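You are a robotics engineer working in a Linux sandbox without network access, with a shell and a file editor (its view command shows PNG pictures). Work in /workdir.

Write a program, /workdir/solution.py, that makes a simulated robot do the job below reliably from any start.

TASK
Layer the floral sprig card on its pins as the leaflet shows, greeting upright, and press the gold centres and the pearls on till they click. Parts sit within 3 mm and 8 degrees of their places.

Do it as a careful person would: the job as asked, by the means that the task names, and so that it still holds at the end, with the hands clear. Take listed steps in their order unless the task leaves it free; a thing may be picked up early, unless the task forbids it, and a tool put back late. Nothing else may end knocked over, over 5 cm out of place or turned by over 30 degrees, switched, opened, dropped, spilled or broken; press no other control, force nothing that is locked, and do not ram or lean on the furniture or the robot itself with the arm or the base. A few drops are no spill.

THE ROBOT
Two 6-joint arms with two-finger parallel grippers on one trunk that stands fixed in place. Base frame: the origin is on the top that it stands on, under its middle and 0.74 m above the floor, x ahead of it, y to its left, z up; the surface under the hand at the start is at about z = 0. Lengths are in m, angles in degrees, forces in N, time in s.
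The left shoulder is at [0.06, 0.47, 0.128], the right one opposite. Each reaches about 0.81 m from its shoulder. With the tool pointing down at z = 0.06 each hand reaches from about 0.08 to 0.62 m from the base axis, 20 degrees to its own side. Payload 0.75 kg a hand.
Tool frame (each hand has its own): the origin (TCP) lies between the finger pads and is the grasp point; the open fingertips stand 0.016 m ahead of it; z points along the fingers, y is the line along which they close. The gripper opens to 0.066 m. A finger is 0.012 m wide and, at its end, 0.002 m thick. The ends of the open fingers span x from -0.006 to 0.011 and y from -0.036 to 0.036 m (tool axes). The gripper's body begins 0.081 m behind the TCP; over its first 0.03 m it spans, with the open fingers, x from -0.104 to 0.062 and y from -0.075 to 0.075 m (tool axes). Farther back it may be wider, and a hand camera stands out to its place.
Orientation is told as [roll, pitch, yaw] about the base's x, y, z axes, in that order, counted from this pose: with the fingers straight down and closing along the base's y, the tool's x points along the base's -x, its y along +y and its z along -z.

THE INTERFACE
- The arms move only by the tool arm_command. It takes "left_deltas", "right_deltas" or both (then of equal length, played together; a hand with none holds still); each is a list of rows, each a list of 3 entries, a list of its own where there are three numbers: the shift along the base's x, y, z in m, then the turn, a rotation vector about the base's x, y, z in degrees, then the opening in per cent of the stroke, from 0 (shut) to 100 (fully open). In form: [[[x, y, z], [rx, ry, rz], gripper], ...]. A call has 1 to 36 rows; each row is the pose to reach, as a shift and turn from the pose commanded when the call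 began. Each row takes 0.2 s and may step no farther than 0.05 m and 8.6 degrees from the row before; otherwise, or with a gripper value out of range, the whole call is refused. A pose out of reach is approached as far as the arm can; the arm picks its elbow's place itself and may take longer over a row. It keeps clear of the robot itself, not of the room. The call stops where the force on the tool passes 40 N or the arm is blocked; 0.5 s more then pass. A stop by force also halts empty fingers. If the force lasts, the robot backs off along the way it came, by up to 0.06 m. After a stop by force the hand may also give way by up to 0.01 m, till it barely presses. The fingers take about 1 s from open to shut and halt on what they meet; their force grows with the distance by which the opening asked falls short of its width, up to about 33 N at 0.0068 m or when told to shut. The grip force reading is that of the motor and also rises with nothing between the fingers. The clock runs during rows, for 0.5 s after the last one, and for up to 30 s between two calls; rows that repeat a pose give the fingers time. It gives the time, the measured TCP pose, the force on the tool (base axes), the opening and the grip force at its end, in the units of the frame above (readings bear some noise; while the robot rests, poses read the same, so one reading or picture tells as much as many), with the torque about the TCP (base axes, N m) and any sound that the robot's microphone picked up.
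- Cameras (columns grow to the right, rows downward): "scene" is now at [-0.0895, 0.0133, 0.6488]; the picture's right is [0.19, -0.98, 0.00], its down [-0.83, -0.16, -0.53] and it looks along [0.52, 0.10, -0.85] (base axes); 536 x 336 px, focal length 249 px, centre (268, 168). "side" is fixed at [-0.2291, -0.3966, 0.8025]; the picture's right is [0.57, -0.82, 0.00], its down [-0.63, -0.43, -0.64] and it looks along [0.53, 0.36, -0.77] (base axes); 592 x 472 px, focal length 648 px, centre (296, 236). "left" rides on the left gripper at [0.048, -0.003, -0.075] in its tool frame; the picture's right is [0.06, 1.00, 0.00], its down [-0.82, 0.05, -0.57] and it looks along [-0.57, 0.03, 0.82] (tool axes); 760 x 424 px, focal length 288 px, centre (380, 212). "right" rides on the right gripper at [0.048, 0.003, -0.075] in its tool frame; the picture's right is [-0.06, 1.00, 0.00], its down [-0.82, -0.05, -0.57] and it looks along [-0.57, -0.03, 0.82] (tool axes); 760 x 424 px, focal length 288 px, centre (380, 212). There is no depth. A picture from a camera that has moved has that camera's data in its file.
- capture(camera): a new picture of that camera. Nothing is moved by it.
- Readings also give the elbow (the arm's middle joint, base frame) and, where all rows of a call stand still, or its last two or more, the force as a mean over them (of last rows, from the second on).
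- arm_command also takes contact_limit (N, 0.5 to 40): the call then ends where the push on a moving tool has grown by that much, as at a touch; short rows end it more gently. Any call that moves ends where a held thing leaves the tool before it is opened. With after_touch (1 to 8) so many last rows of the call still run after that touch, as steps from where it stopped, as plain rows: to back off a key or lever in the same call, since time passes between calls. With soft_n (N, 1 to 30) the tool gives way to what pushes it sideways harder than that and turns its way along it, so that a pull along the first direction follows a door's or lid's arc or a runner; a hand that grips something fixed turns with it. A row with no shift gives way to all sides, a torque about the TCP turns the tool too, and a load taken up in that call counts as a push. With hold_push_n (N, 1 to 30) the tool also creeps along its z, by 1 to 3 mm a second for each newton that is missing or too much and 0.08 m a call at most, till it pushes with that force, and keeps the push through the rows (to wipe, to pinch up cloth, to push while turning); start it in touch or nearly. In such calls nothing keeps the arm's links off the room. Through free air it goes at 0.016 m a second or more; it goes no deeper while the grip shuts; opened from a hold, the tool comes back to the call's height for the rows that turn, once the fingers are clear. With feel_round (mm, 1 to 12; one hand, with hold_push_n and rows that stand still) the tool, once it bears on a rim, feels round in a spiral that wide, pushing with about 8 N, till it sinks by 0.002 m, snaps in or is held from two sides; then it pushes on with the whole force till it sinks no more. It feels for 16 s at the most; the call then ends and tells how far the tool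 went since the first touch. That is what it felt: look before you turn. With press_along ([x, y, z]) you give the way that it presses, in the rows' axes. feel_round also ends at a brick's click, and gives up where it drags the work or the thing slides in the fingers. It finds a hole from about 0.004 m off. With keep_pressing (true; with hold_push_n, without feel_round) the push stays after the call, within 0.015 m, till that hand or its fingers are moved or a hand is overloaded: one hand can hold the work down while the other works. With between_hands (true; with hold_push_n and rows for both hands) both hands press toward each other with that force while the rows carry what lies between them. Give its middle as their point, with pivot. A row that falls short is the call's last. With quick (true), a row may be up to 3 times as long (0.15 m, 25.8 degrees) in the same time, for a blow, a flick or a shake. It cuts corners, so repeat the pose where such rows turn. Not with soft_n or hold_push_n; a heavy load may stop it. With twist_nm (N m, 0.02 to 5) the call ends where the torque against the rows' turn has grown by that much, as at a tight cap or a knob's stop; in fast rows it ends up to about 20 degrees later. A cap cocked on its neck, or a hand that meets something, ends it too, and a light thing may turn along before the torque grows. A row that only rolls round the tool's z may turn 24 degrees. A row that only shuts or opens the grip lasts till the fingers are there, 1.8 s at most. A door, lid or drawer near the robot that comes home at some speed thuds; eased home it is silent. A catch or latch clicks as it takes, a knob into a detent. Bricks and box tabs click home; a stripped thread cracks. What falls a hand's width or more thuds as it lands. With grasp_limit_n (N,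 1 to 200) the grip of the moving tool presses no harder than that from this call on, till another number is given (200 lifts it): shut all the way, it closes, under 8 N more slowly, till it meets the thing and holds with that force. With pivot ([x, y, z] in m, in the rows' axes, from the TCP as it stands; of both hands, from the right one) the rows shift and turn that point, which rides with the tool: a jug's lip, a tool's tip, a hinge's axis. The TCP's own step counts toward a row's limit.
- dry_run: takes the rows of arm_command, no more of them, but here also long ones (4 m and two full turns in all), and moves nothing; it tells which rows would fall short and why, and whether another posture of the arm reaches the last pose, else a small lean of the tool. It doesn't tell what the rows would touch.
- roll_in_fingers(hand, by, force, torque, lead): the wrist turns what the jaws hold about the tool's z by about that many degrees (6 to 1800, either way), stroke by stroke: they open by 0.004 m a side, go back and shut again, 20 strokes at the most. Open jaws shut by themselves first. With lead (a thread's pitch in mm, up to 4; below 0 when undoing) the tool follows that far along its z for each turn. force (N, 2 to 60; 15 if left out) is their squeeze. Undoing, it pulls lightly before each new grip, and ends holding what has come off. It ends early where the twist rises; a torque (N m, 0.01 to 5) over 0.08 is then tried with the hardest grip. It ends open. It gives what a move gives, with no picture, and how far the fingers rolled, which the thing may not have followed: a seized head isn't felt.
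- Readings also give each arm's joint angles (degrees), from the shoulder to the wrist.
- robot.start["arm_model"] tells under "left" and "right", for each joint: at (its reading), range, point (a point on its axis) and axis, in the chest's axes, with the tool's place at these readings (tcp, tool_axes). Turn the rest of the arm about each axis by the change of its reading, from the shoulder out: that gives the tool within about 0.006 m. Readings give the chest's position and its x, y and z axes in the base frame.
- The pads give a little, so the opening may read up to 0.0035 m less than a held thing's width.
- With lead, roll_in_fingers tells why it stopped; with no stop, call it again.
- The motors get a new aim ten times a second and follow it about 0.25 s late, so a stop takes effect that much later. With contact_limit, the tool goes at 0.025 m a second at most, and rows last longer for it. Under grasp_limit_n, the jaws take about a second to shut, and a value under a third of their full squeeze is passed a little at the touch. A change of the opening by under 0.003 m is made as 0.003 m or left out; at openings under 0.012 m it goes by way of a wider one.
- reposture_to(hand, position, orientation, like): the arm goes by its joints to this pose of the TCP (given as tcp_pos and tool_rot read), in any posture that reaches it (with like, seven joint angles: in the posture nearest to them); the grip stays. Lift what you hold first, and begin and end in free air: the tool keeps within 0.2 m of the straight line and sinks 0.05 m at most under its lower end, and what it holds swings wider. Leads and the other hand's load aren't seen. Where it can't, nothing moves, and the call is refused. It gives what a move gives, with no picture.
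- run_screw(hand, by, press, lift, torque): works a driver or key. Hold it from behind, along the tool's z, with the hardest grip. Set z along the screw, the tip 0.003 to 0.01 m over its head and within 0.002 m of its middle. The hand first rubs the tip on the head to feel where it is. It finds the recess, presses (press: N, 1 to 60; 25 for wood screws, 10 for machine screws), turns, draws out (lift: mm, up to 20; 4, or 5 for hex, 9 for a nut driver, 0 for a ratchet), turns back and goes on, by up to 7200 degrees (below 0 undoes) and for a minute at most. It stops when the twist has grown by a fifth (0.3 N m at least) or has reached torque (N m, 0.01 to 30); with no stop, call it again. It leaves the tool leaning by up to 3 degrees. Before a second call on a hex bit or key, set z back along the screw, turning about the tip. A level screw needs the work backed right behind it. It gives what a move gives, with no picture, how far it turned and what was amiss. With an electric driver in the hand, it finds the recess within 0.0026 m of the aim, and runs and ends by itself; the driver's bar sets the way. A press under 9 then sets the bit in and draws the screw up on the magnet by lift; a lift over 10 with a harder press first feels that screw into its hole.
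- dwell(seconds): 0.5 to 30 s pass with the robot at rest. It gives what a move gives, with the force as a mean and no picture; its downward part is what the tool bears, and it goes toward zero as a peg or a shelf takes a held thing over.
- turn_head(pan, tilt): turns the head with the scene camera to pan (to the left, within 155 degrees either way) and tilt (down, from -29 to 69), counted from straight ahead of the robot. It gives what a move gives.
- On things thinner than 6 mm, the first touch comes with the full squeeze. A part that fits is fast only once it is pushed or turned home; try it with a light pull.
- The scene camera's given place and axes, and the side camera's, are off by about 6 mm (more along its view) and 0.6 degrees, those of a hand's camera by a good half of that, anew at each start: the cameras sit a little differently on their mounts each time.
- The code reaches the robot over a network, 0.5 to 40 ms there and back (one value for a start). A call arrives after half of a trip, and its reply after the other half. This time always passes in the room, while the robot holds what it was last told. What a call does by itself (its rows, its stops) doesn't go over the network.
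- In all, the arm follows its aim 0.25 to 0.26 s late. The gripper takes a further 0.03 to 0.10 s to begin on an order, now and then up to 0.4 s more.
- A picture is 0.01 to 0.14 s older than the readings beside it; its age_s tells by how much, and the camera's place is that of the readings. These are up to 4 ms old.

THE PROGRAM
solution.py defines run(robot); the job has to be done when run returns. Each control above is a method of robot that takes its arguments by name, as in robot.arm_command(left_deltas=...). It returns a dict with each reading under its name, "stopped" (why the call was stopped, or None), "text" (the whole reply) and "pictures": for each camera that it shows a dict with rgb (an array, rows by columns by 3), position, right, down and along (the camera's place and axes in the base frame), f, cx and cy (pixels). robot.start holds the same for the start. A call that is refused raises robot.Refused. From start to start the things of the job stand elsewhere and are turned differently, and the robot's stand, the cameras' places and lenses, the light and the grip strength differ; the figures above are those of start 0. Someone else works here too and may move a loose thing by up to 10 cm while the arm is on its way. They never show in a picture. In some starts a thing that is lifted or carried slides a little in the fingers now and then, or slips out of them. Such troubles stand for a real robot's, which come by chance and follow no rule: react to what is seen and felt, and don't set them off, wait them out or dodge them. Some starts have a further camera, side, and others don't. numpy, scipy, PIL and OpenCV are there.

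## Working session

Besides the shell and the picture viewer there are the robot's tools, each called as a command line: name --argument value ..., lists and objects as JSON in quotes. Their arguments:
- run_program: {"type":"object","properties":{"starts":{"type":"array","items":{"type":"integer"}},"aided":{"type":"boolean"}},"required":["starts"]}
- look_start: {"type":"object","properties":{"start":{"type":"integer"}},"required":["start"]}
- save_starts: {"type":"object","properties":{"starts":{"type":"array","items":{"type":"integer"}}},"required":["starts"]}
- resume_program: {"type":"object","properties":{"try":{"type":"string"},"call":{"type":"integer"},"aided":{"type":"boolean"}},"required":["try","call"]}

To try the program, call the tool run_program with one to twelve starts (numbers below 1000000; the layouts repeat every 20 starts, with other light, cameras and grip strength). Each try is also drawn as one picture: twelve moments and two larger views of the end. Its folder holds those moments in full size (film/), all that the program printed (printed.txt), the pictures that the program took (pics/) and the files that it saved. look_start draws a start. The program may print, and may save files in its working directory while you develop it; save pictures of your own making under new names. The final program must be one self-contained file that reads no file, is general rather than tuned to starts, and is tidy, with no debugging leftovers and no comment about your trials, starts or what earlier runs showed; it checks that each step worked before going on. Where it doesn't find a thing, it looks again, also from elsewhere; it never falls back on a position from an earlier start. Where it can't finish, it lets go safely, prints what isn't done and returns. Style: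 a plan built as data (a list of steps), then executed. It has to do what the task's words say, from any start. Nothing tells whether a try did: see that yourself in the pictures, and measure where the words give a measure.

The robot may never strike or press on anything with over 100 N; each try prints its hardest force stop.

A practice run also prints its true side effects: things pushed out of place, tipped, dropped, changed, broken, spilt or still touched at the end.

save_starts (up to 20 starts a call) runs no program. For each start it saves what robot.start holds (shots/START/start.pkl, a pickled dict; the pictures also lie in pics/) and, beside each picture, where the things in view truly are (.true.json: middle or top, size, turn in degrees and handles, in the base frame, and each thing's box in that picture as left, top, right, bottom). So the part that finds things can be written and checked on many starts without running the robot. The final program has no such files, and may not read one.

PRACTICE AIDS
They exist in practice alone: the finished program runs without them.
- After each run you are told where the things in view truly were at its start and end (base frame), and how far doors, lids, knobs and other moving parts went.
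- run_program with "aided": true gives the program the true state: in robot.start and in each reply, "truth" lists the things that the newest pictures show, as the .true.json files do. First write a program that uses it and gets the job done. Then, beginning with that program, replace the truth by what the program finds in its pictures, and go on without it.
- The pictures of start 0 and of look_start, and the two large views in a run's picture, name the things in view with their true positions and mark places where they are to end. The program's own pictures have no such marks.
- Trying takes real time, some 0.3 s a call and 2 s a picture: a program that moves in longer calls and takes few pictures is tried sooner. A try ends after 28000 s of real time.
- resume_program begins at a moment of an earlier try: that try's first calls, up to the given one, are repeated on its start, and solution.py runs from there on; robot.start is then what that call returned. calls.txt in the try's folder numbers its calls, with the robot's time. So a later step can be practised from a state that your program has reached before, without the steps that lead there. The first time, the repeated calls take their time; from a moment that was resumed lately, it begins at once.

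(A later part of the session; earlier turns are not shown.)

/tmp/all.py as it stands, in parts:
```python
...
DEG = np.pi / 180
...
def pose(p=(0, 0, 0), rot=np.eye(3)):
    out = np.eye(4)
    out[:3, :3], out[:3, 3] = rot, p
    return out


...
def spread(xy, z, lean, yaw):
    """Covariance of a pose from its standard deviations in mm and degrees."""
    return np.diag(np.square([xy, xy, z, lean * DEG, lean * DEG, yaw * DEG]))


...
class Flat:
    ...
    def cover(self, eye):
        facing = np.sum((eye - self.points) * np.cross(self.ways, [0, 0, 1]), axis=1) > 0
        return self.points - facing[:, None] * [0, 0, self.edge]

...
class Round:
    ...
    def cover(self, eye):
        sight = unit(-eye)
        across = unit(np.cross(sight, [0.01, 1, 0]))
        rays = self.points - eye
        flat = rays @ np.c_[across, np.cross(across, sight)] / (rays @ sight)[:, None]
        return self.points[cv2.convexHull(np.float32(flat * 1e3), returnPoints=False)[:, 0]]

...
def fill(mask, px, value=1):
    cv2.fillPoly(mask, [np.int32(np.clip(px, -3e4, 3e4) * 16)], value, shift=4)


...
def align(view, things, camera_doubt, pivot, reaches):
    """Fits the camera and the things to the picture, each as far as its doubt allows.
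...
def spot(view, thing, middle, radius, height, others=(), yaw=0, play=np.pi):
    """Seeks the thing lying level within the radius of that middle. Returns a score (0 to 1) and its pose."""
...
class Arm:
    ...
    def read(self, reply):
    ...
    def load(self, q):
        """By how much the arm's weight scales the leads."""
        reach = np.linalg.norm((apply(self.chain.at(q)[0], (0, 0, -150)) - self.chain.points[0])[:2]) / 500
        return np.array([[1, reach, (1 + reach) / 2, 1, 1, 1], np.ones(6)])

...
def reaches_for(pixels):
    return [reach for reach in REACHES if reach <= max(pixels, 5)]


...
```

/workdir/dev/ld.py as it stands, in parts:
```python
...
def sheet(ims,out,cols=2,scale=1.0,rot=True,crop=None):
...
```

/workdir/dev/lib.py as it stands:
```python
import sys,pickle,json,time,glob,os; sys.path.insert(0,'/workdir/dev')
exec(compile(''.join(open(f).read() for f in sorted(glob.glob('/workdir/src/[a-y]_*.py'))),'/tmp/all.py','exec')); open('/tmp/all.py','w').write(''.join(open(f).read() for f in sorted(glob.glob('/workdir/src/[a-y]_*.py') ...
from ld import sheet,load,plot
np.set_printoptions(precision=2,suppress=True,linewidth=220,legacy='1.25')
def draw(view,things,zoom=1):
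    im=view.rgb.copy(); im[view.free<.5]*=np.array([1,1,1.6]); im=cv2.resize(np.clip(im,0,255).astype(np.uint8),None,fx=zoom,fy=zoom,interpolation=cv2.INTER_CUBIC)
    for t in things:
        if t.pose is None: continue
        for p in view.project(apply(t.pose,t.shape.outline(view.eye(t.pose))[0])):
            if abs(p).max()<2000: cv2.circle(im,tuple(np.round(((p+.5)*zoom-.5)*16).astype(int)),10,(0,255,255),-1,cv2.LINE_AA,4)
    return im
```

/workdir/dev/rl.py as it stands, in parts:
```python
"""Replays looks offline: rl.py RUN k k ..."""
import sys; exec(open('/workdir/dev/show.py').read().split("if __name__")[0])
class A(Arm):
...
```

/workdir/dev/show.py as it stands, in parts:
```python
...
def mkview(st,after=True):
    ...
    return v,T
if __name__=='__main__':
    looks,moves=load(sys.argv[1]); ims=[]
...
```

View /workdir/v/s.png

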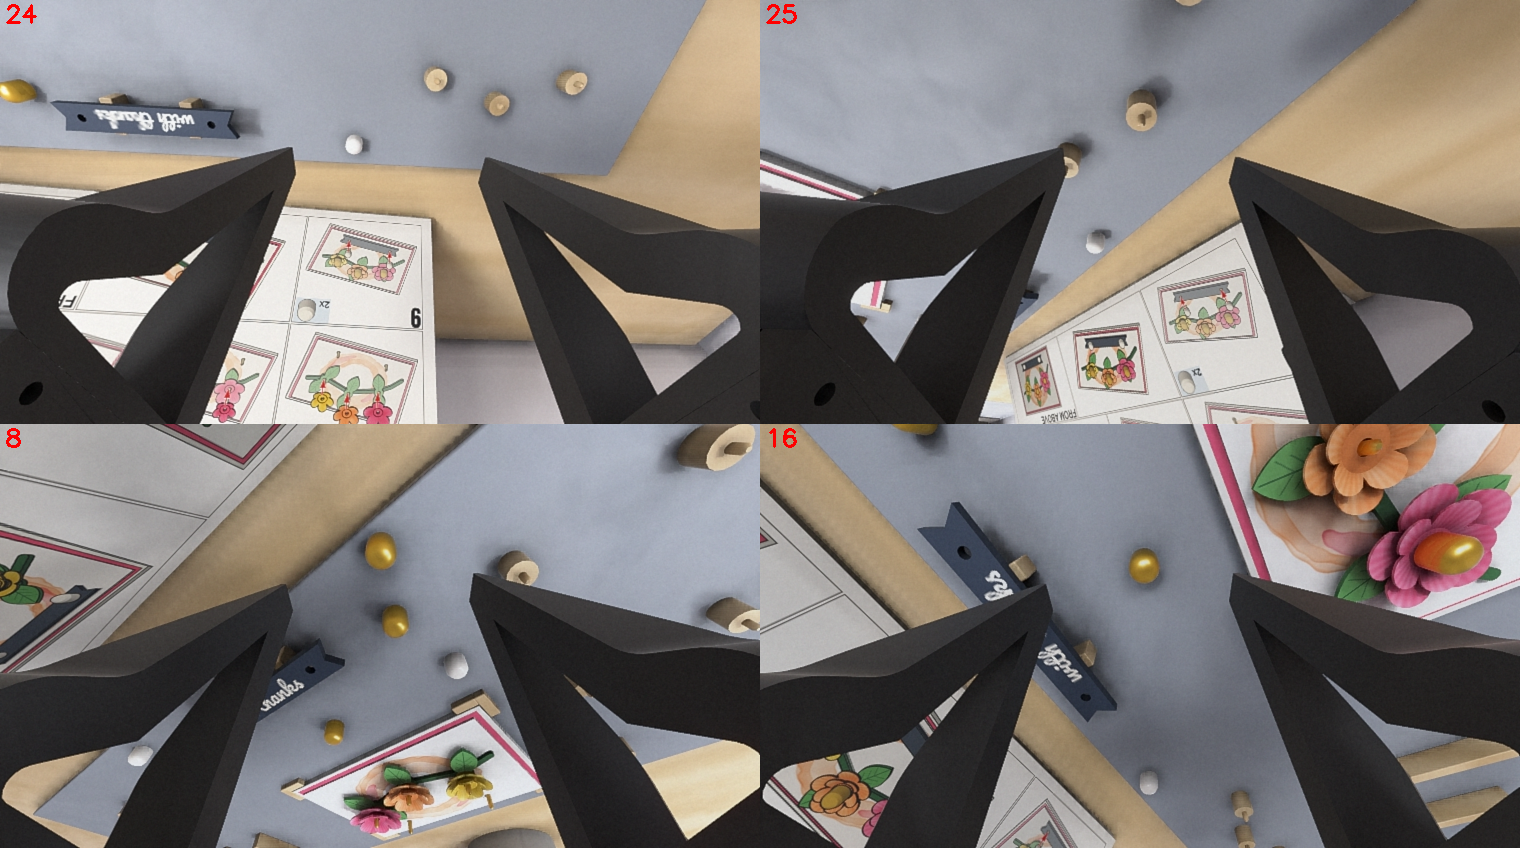

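```bash
cd /workdir; cat > dev/g1.py <<'E'
exec(open('/workdir/dev/show.py').read().split("if __name__")[0])
looks,_=load('023_start0')
for k in (24,25,8,16,9,17):
    v,T=mkview(looks[k])
    for n,p in (('centre 1',(-230,137)),('centre 1',(-275,121)),('centre 1',(146,135)),('centre 1',(87,147)),('centre 1',(104,179)),('centre 1',(0,102)),('centre 1',(25,148)),('pearl 1',(-134,172)),('pearl 1',(100,110)),('pearl 1',(-230,137)),('pearl 1',(146,135))):
        t=T[n]; s,w=spot(v,t,np.array(p),15,9)
        if w is None or s<0.03: continue
        tr=replace(t,pose=w,doubt=spread(1.5,0,0,0)); m=align(v,[tr],spread(0,0,0,0),np.zeros(3),reaches_for(7))[2][tr]
        mask=np.zeros_like(v.free); fill(mask,v.cover(t.shape,tr.pose)); c=v.colours[(mask*v.free)>0]
        if len(c): c=np.median(c,0); print(k,n,p,'score %.2f'%s,tr.pose[:2,3],m.hits,m.shown,'str %.2f hue %.0f lum %.2f'%(np.hypot(*c[:2]),np.arctan2(c[1],c[0])/DEG,c[2]))
E
python3 dev/g1.py
```

```text
24 centre 1 (-230, 137) score 0.24 [-231.4   138.14] 67 76 str 0.34 hue -61 lum -0.09
24 centre 1 (-275, 121) score 0.21 [-276.49  122.05] 56 76 str 0.30 hue -62 lum -0.00
24 centre 1 (87, 147) score 0.58 [ 87.86 147.47] 59 61 str 0.90 hue -75 lum -0.41
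24 centre 1 (104, 179) score 0.14 [115.53 194.81] 8 82 str 0.33 hue -61 lum 0.04
24 centre 1 (25, 148) score 0.06 [ 26.12 146.7 ] 12 78 str 0.03 hue -48 lum -0.07
24 pearl 1 (-134, 172) score 0.75 [-134.38  172.95] 64 70 str 0.07 hue -66 lum 0.30
25 centre 1 (-230, 137) score 0.22 [-230.45  138.22] 55 76 str 0.31 hue -60 lum -0.08
25 centre 1 (104, 179) score 0.07 [ 87.73 195.8 ] 9 62 str 0.29 hue -59 lum 0.04
25 pearl 1 (-134, 172) score 0.38 [-134.51  172.95] 46 76 str 0.07 hue -57 lum -0.00
8 centre 1 (146, 135) score 0.19 [145.24 135.47] 38 58 str 0.28 hue -60 lum -0.22
8 centre 1 (87, 147) score 0.67 [ 86.82 147.37] 76 76 str 0.92 hue -75 lum -0.51
8 centre 1 (104, 179) score 0.69 [103.79 179.59] 74 74 str 0.94 hue -74 lum -0.45
8 centre 1 (0, 102) score 0.64 [ -0.36 102.34] 82 82 str 0.85 hue -74 lum -0.55
8 centre 1 (25, 148) score 0.07 [ 26.24 162.12] 16 78 str 0.10 hue 124 lum -1.11
8 pearl 1 (100, 110) score 0.58 [ 95.04 101.65] 50 74 str 0.08 hue -58 lum 0.03
16 centre 1 (-230, 137) score 0.23 [-229.3  138. ] 57 59 str 0.34 hue -61 lum -0.13
16 centre 1 (87, 147) score 0.10 [ 87.35 147.51] 26 26 str 0.81 hue -74 lum -0.45
16 centre 1 (104, 179) score 0.17 [100.42 194.93] 2 67 str 0.35 hue -62 lum 0.25
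16 centre 1 (0, 102) score 0.65 [ -0.5  102.56] 59 74 str 0.90 hue -75 lum -0.23
16 centre 1 (25, 148) score 0.10 [ 23.76 145.39] 11 76 str 0.04 hue -37 lum -0.06
16 pearl 1 (-134, 172) score 0.77 [-135.    173.35] 71 76 str 0.09 hue -57 lum 0.19
9 centre 1 (146, 135) score 0.15 [145.82 135.33] 33 48 str 0.28 hue -60 lum -0.38
9 centre 1 (87, 147) score 0.71 [ 87.09 147.24] 78 78 str 0.96 hue -75 lum -0.51
9 centre 1 (104, 179) score 0.75 [104.35 179.74] 76 76 str 0.99 hue -74 lum -0.46
9 centre 1 (0, 102) score 0.67 [ -0.56 102.25] 82 82 str 0.90 hue -74 lum -0.47
9 pearl 1 (100, 110) score 0.10 [86.59 94.28] 9 52 str 0.01 hue -32 lum -0.04
17 centre 1 (87, 147) score 0.05 [ 80.41 145.64] 1 38 str 0.01 hue -63 lum -0.16
17 centre 1 (0, 102) score 0.67 [ -0.46 102.57] 68 74 str 0.93 hue -75 lum -0.31
17 centre 1 (25, 148) score 0.12 [ 22.64 150.3 ] 20 67 str 0.18 hue -55 lum -0.25
17 pearl 1 (-134, 172) score 0.82 [-135.74  173.74] 60 76 str 0.09 hue -62 lum 0.33
```

```bash
cd /workdir; cat > dev/g2.py <<'E'
exec(open('/workdir/dev/lib.py').read())
from PIL import Image
ims=[]
for s in range(20):
    T=[t for t in json.load(open(f'shots/{s}/pics/000_side.true.json'))['things'] if 'banner' in t['name']]
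    if not T: continue
    b=T[0]['box']; c=((b[0]+b[2])//2,(b[1]+b[3])//2)
    im=Image.open(f'shots/{s}/pics/000_side.png').convert('RGB').crop((c[0]-45,c[1]-35,c[0]+45,c[1]+35)).resize((300,233),Image.BICUBIC).rotate(27,Image.BICUBIC).crop((0,60,300,175))
    ims.append(np.array(im))
sheet(ims,'s',5,rot=False)
E
python3 dev/g2.py
```

```text
(no output)
```

View /workdir/v/s.png

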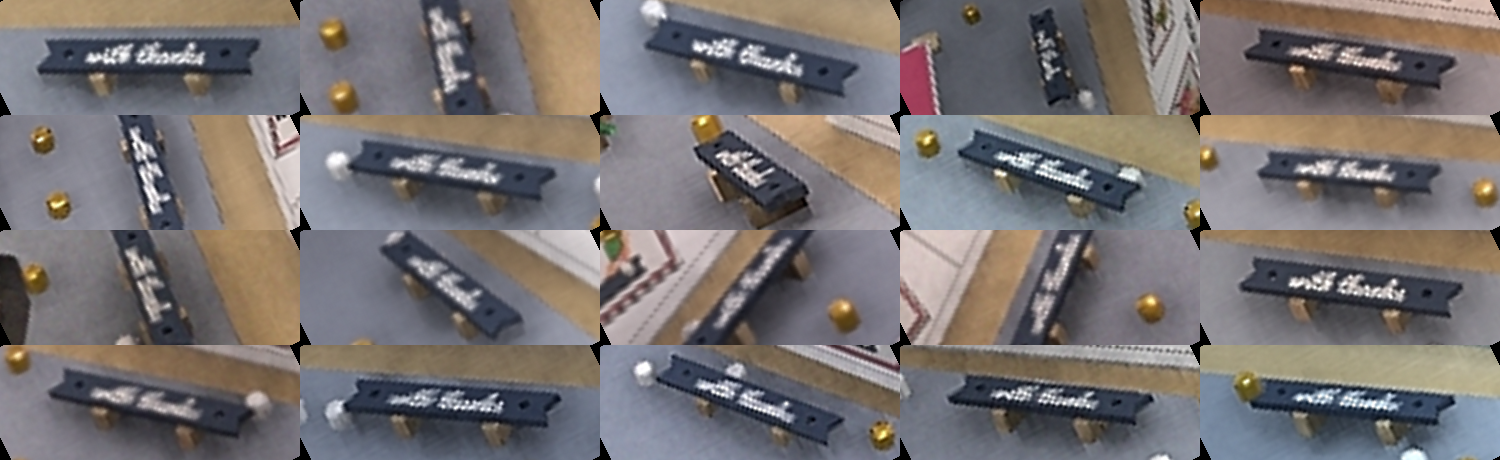

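```bash
cd /workdir; head -60 runs/018_start0/printed.txt | cut -c1-220; grep -h "stopped" runs/02*/printed.txt | cut -c1-330 | head -5; cat dev/fake.py dev/t4.py
```

```text
True [ 44.49  -5.95 -92.36]
True [ 43.04   3.42 -86.16]
  look 0 call 13 r at [ 26. -23.  93.] innov [  4.28 -11.46   3.29] hits 261 / 281
  look 1 call 15 r at [59.  0. 60.] innov [-0.35 -0.3  -0.12] hits 278 / 298
  look 2 call 17 r at [170.  42.  72.] innov [0.31 0.57 1.4 ] hits 415 / 436
  look 3 call 21 l at [-59.  -8.  59.] innov [ 2.07 -7.51 -1.04] hits 354 / 385
  look 4 call 23 l at [-45. -13. 125.] innov [ 0.6  -0.39 -0.34] hits 266 / 275
CHECKPOINT cal call 23
  look 5 call 25 l at [-197.  -29.  115.] innov [  1.25 -10.02   0.62] hits 123 / 124
  look 6 call 29 r at [-113.  -11.   86.] innov [ 0.22 -0.35 -0.42] hits 172 / 175
  look 7 call 31 r at [-153.  -11.   50.] innov [-0.21 -0.14  0.17] hits 132 / 133
  look 8 call 33 r at [-155.  -11.   32.] innov [-0.34 -0.18 -0.34] hits 102 / 116
  settle True xy [2.4 0.7 0.4] z [-4.8 -1.   0.3] rot [ 0.1 -0.2  0.6] F [ 2. -1.  0.]
CHECKPOINT took call 40
  look 9 call 43 l at [-45. -14. 124.] innov [0.07 0.09 0.27] hits 274 / 337 grip [ 0.75 -1.23 69.73] is [-4.09 -0.11 73.86] [  0.1 -20.3   0.8] 174 209
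  settle True xy [1.7 1.1 0.5] z [-13.4  -5.3  -1.5] rot [ 0.2  0.6 -0.6] F [ 2. -0.  4.]
  look 10 call 46 l at [-45. -14. 125.] innov [0.19 0.02 0.27] hits 322 / 414 grip [ 1.51 -0.79 69.96] is [-4.59  0.89 62.01] [  0.8 -20.1   0.5] 190 230
  settle True xy [1.5 2.  2.  0.7 0.7 0.1] z [-8.8  0.8  0.6 -2.  -1.   0. ] rot [ 0.3  0.9 -0.4] F [-0.  1.  0.]
  look 11 call 52 l at [-45. -14. 125.] innov [ 0.47 -0.07  0.21] hits 339 / 455 grip [ 1.14 -0.44 70.19] is [-3.85  1.17 54.19] [ -0.2 -21.1   0.4] 197 238
  settle True xy [0.6] z [-0.2] rot [ 0.4  1.  -0.3] F [-0.  1.  0.]
  look 12 call 53 l at [-45. -14. 125.] innov [ 0.08  0.02 -0.03] hits 348 / 457 grip [ 0.56 -0.24 70.12] is [-3.85  1.75 54.4 ] [ -0.2 -21.1   0.2] 203 240
  look 13 call 55 l at [-45. -14. 125.] innov [ 0.13  0.03 -0.05] hits 356 / 454 grip [ 0.42  0.14 70.08] is [-2.81 -0.15 47.27] [ -0.7 -21.7   0.8] 185 234
hole [ 0.21 -0.68 -4.2 ]
  settle True xy [0.7 0.7 0.1] z [-2.3 -1.5  0.2] rot [ 0.1  1.3 -0.6] F [ 3. -1. -0.]
  look 14 call 58 l at [-44. -14. 125.] innov [ 0.24 -0.   -0.09] hits 358 / 460 grip [ 0.22 -0.4  69.93] is [-2.69  0.54 44.38] [ -0.1 -21.9   0.6] 189 239
hole [ 0.37  0.11 -7.16]
CHECKPOINT thr call 58
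  look 15 call 62 l at [-44. -14. 124.] innov [ 0.4  -0.21 -0.21] hits 325 / 414
[-0.93 -0.43 13.95] Match(shown=135, hits=135)
CHECKPOINT panel call 62
stem left pick yaw -179.90204719789884 place yaw 180.0 lean 0.0
  look 16 call 66 l at [-233.  134.   54.] innov [-3.89 -2.76 -0.63] hits 216 / 317
  look 17 call 68 l at [-230.  138.   25.] innov [-0.43 -0.15  0.25] hits 241 / 297
  settle True xy [1.4 1.1 1.1 0.5] z [-5.7  1.3  0.2 -0.1] rot [ 0.6 -0.2 -0.2] F [3. 3. 0.]
  settle True xy [0.  0.8 0.7 0.4 0.6] z [ 8.   7.9  5.3  3.  -0.3] rot [-0.5  0.5 -0.1] F [ 7.  7. -4.]
  look 18 call 78 l at [-230.  137.   48.] innov [-0.16  0.05 -0.01] hits 218 / 284 grip [-0.37  0.03 -1.  ] is [-229.45  136.96   49.46] [ 0.5 -0.8  0.1] 170 179
  look 19 call 80 l at [ 1. 19. 42.] innov [-0.58  0.45 -0.17] hits 388 / 433 grip [-0.38  0.02 -0.92] is [ 1.67 19.21 43.03] [-0.6  0.2 -0.2] 166 179
  settle True xy [2.1 1.6 0.2 0.1] z [-5.   1.7 -2.5  0.3] rot [ 0.3 -0.7 -0.2] F [-9. -3.  1.]
  look 20 call 84 l at [ 2. 21. 37.] innov [-0.23  0.11  0.17] hits 387 / 428 grip [-0.39  0.03 -0.93] is [ 2.29 21.2  37.9 ] [-0.5  0.3  0.2] 166 179
  settle True xy [0.2] z [0.1] rot [ 0.6 -0.7 -0.2] F [-9. -3.  1.]
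  settle True xy [0.2 0.2] z [-2.  -0.1] rot [ 0.6 -0.8 -0.2] F [-7. -2.  2.]
  look 21 call 87 l at [ 1. 21. 32.] innov [-0.1  -0.09 -0.1 ] hits 369 / 423 grip [-0.31  0.   -0.97] is [ 1.63 20.96 32.5 ] [-1.3  1.   0.1] 150 178
   sunk 3 off 0.4 depth 1.9
  settle True xy [0.4 0.7 0.1] z [-6.3 -1.8 -0.7] rot [ 1.3 -1.2 -0.2] F [-5. -1.  3.]
  look 22 call 90 l at [ 2. 21. 26.] innov [-0.08  0.12 -0.2 ] hits 359 / 417 grip [-0.43 -0.01 -0.82] is [ 2.11 21.07 26.48] [-1.9  0.6  0.1] 147 177
   sunk 9.35 off 0.2 depth 8.0
  settle True xy [0.1 0.1 0.6] z [-6.7 -3.6  0.7] rot [ 2.2 -1.2 -0.2] F [-7. -1.  2.]
  look 23 call 93 l at [ 1. 21. 18.] innov [-0.04 -0.05  0.02] hits 317 / 409 grip [-0.37  0.09 -0.97] is [ 1.29 20.97 19.3 ] [-0.2  1.   0.2] 131 179
   sunk 15.7 off 0.7 depth 15.4
  settle True xy [0. 1.] z [6.  2.1] rot [-0.   0.4 -0. ] F [15.  4. -3.]
  look 24 call 98 l at [ 3. 22. 49.] innov [-0.12  0.05  0.11] hits 609 / 708
placed [-0.54 -0.01 -0.66  1.53 -0.28  0.11] Match(shown=184, hits=171)
truth [(array([-2.,  1., 18.]), 0.0, 0, [0.016, 0.019])]
CHECKPOINT 0 call 98
leaves 3 right pick yaw -0.05387096428599477 place yaw -72.00000000000001 lean 0.0
  look 25 call 102 r at [295. 133.  54.] innov [ 1.03  0.49 -0.51] hits 562 / 715
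  look 26 call 104 r at [295. 135.  25.] innov [ 0.15  0.26 -0.18] hits 282 / 349
  settle False xy [0.6 1.3 0.6 1.2 1.3] z [-5.7  0.5  1.3  0.1 -0.1] rot [0.2 0.8 0. ] F [ 2. -1. -2.]
  settle True xy [0.  0.6 0.2] z [8.  5.3 2.5] rot [-0.3 -0.  -0.1] F [-3.  5. -4.]
  look 27 call 113 r at [296. 135.  46.] innov [-0.06  0.   -0.05] hits 296 / 361 grip [-0.87 -0.01 -1.65] is [294.88 134.63  47.49] [ 0.9 -0.3 -2.2] 89 100
   call 8 ['stopped in row 2 (right hand): the held thing left the tool; the commanded pose is now the measured one']
   call 17 ['stopped in row 4 (right hand): the held thing left the tool; the commanded pose is now the measured one']
   call 31 ['stopped in row 4 (right hand): the held thing left the tool; the commanded pose is now the measured one']
   call 69 ['stopped in row 1 (right hand): the held thing left the tool; the commanded pose is now the measured one']
   call 88 ['stopped in row 4 (right hand): the held thing left the tool; the commanded pose is now the measured one']
exec(open('/workdir/dev/lib.py').read())
class Fake:
    Refused=KeyError
    def __init__(s,k): s.start=pickle.load(open(f'/workdir/shots/{k}/start.pkl','rb'))
def from_base(k):
    T=json.load(open(glob.glob(f'/workdir/shots/{k}/pics/*scene.true.json')[0]))['things']; p=[t for t in T if t['name']=='inked panel'][0]['centre']
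    return pose((1e3*p[1]-230,-(1e3*p[0]+10),0),turn(z=90*DEG))
exec(open('/workdir/dev/fake.py').read())
for k in (0,2,5,8,10):
    b=Bench.__new__(Bench); b.things=kit(); b.posts=np.zeros((0,3)); b.arms={s:Arm(Fake(k),s,from_base(k)) for s in ('left','right')}
    b.things['card'].pose=b.things['mat'].pose=np.eye(4)
    for step in PLAN:
        t=b.things[step.part if step.part!='leaves' else 'leaves 1']
        t.pose=pose({'stem':(-230,137,21),'leav':(295,135,21),'larg':(216,135,21),'smal':(145,135,21)}[step.part[:4]]); b.things['panel'].pose=pose((0,0,14.3))
        t0=time.time(); arm,grasp,target,width=choose_grasp(b,t,step.target(t),step.hold); F=pose(rot=np.diag([1,-1,-1]))
        print(k,t.name,arm.side,round(heading(t.pose@grasp@F)/DEG),round(heading(target@grasp@F)/DEG),round(180-tilt(grasp)/DEG),round(width,1),(arm.posture(target@grasp)/DEG).round(),round(time.time()-t0,1))
        t.pose=target
```

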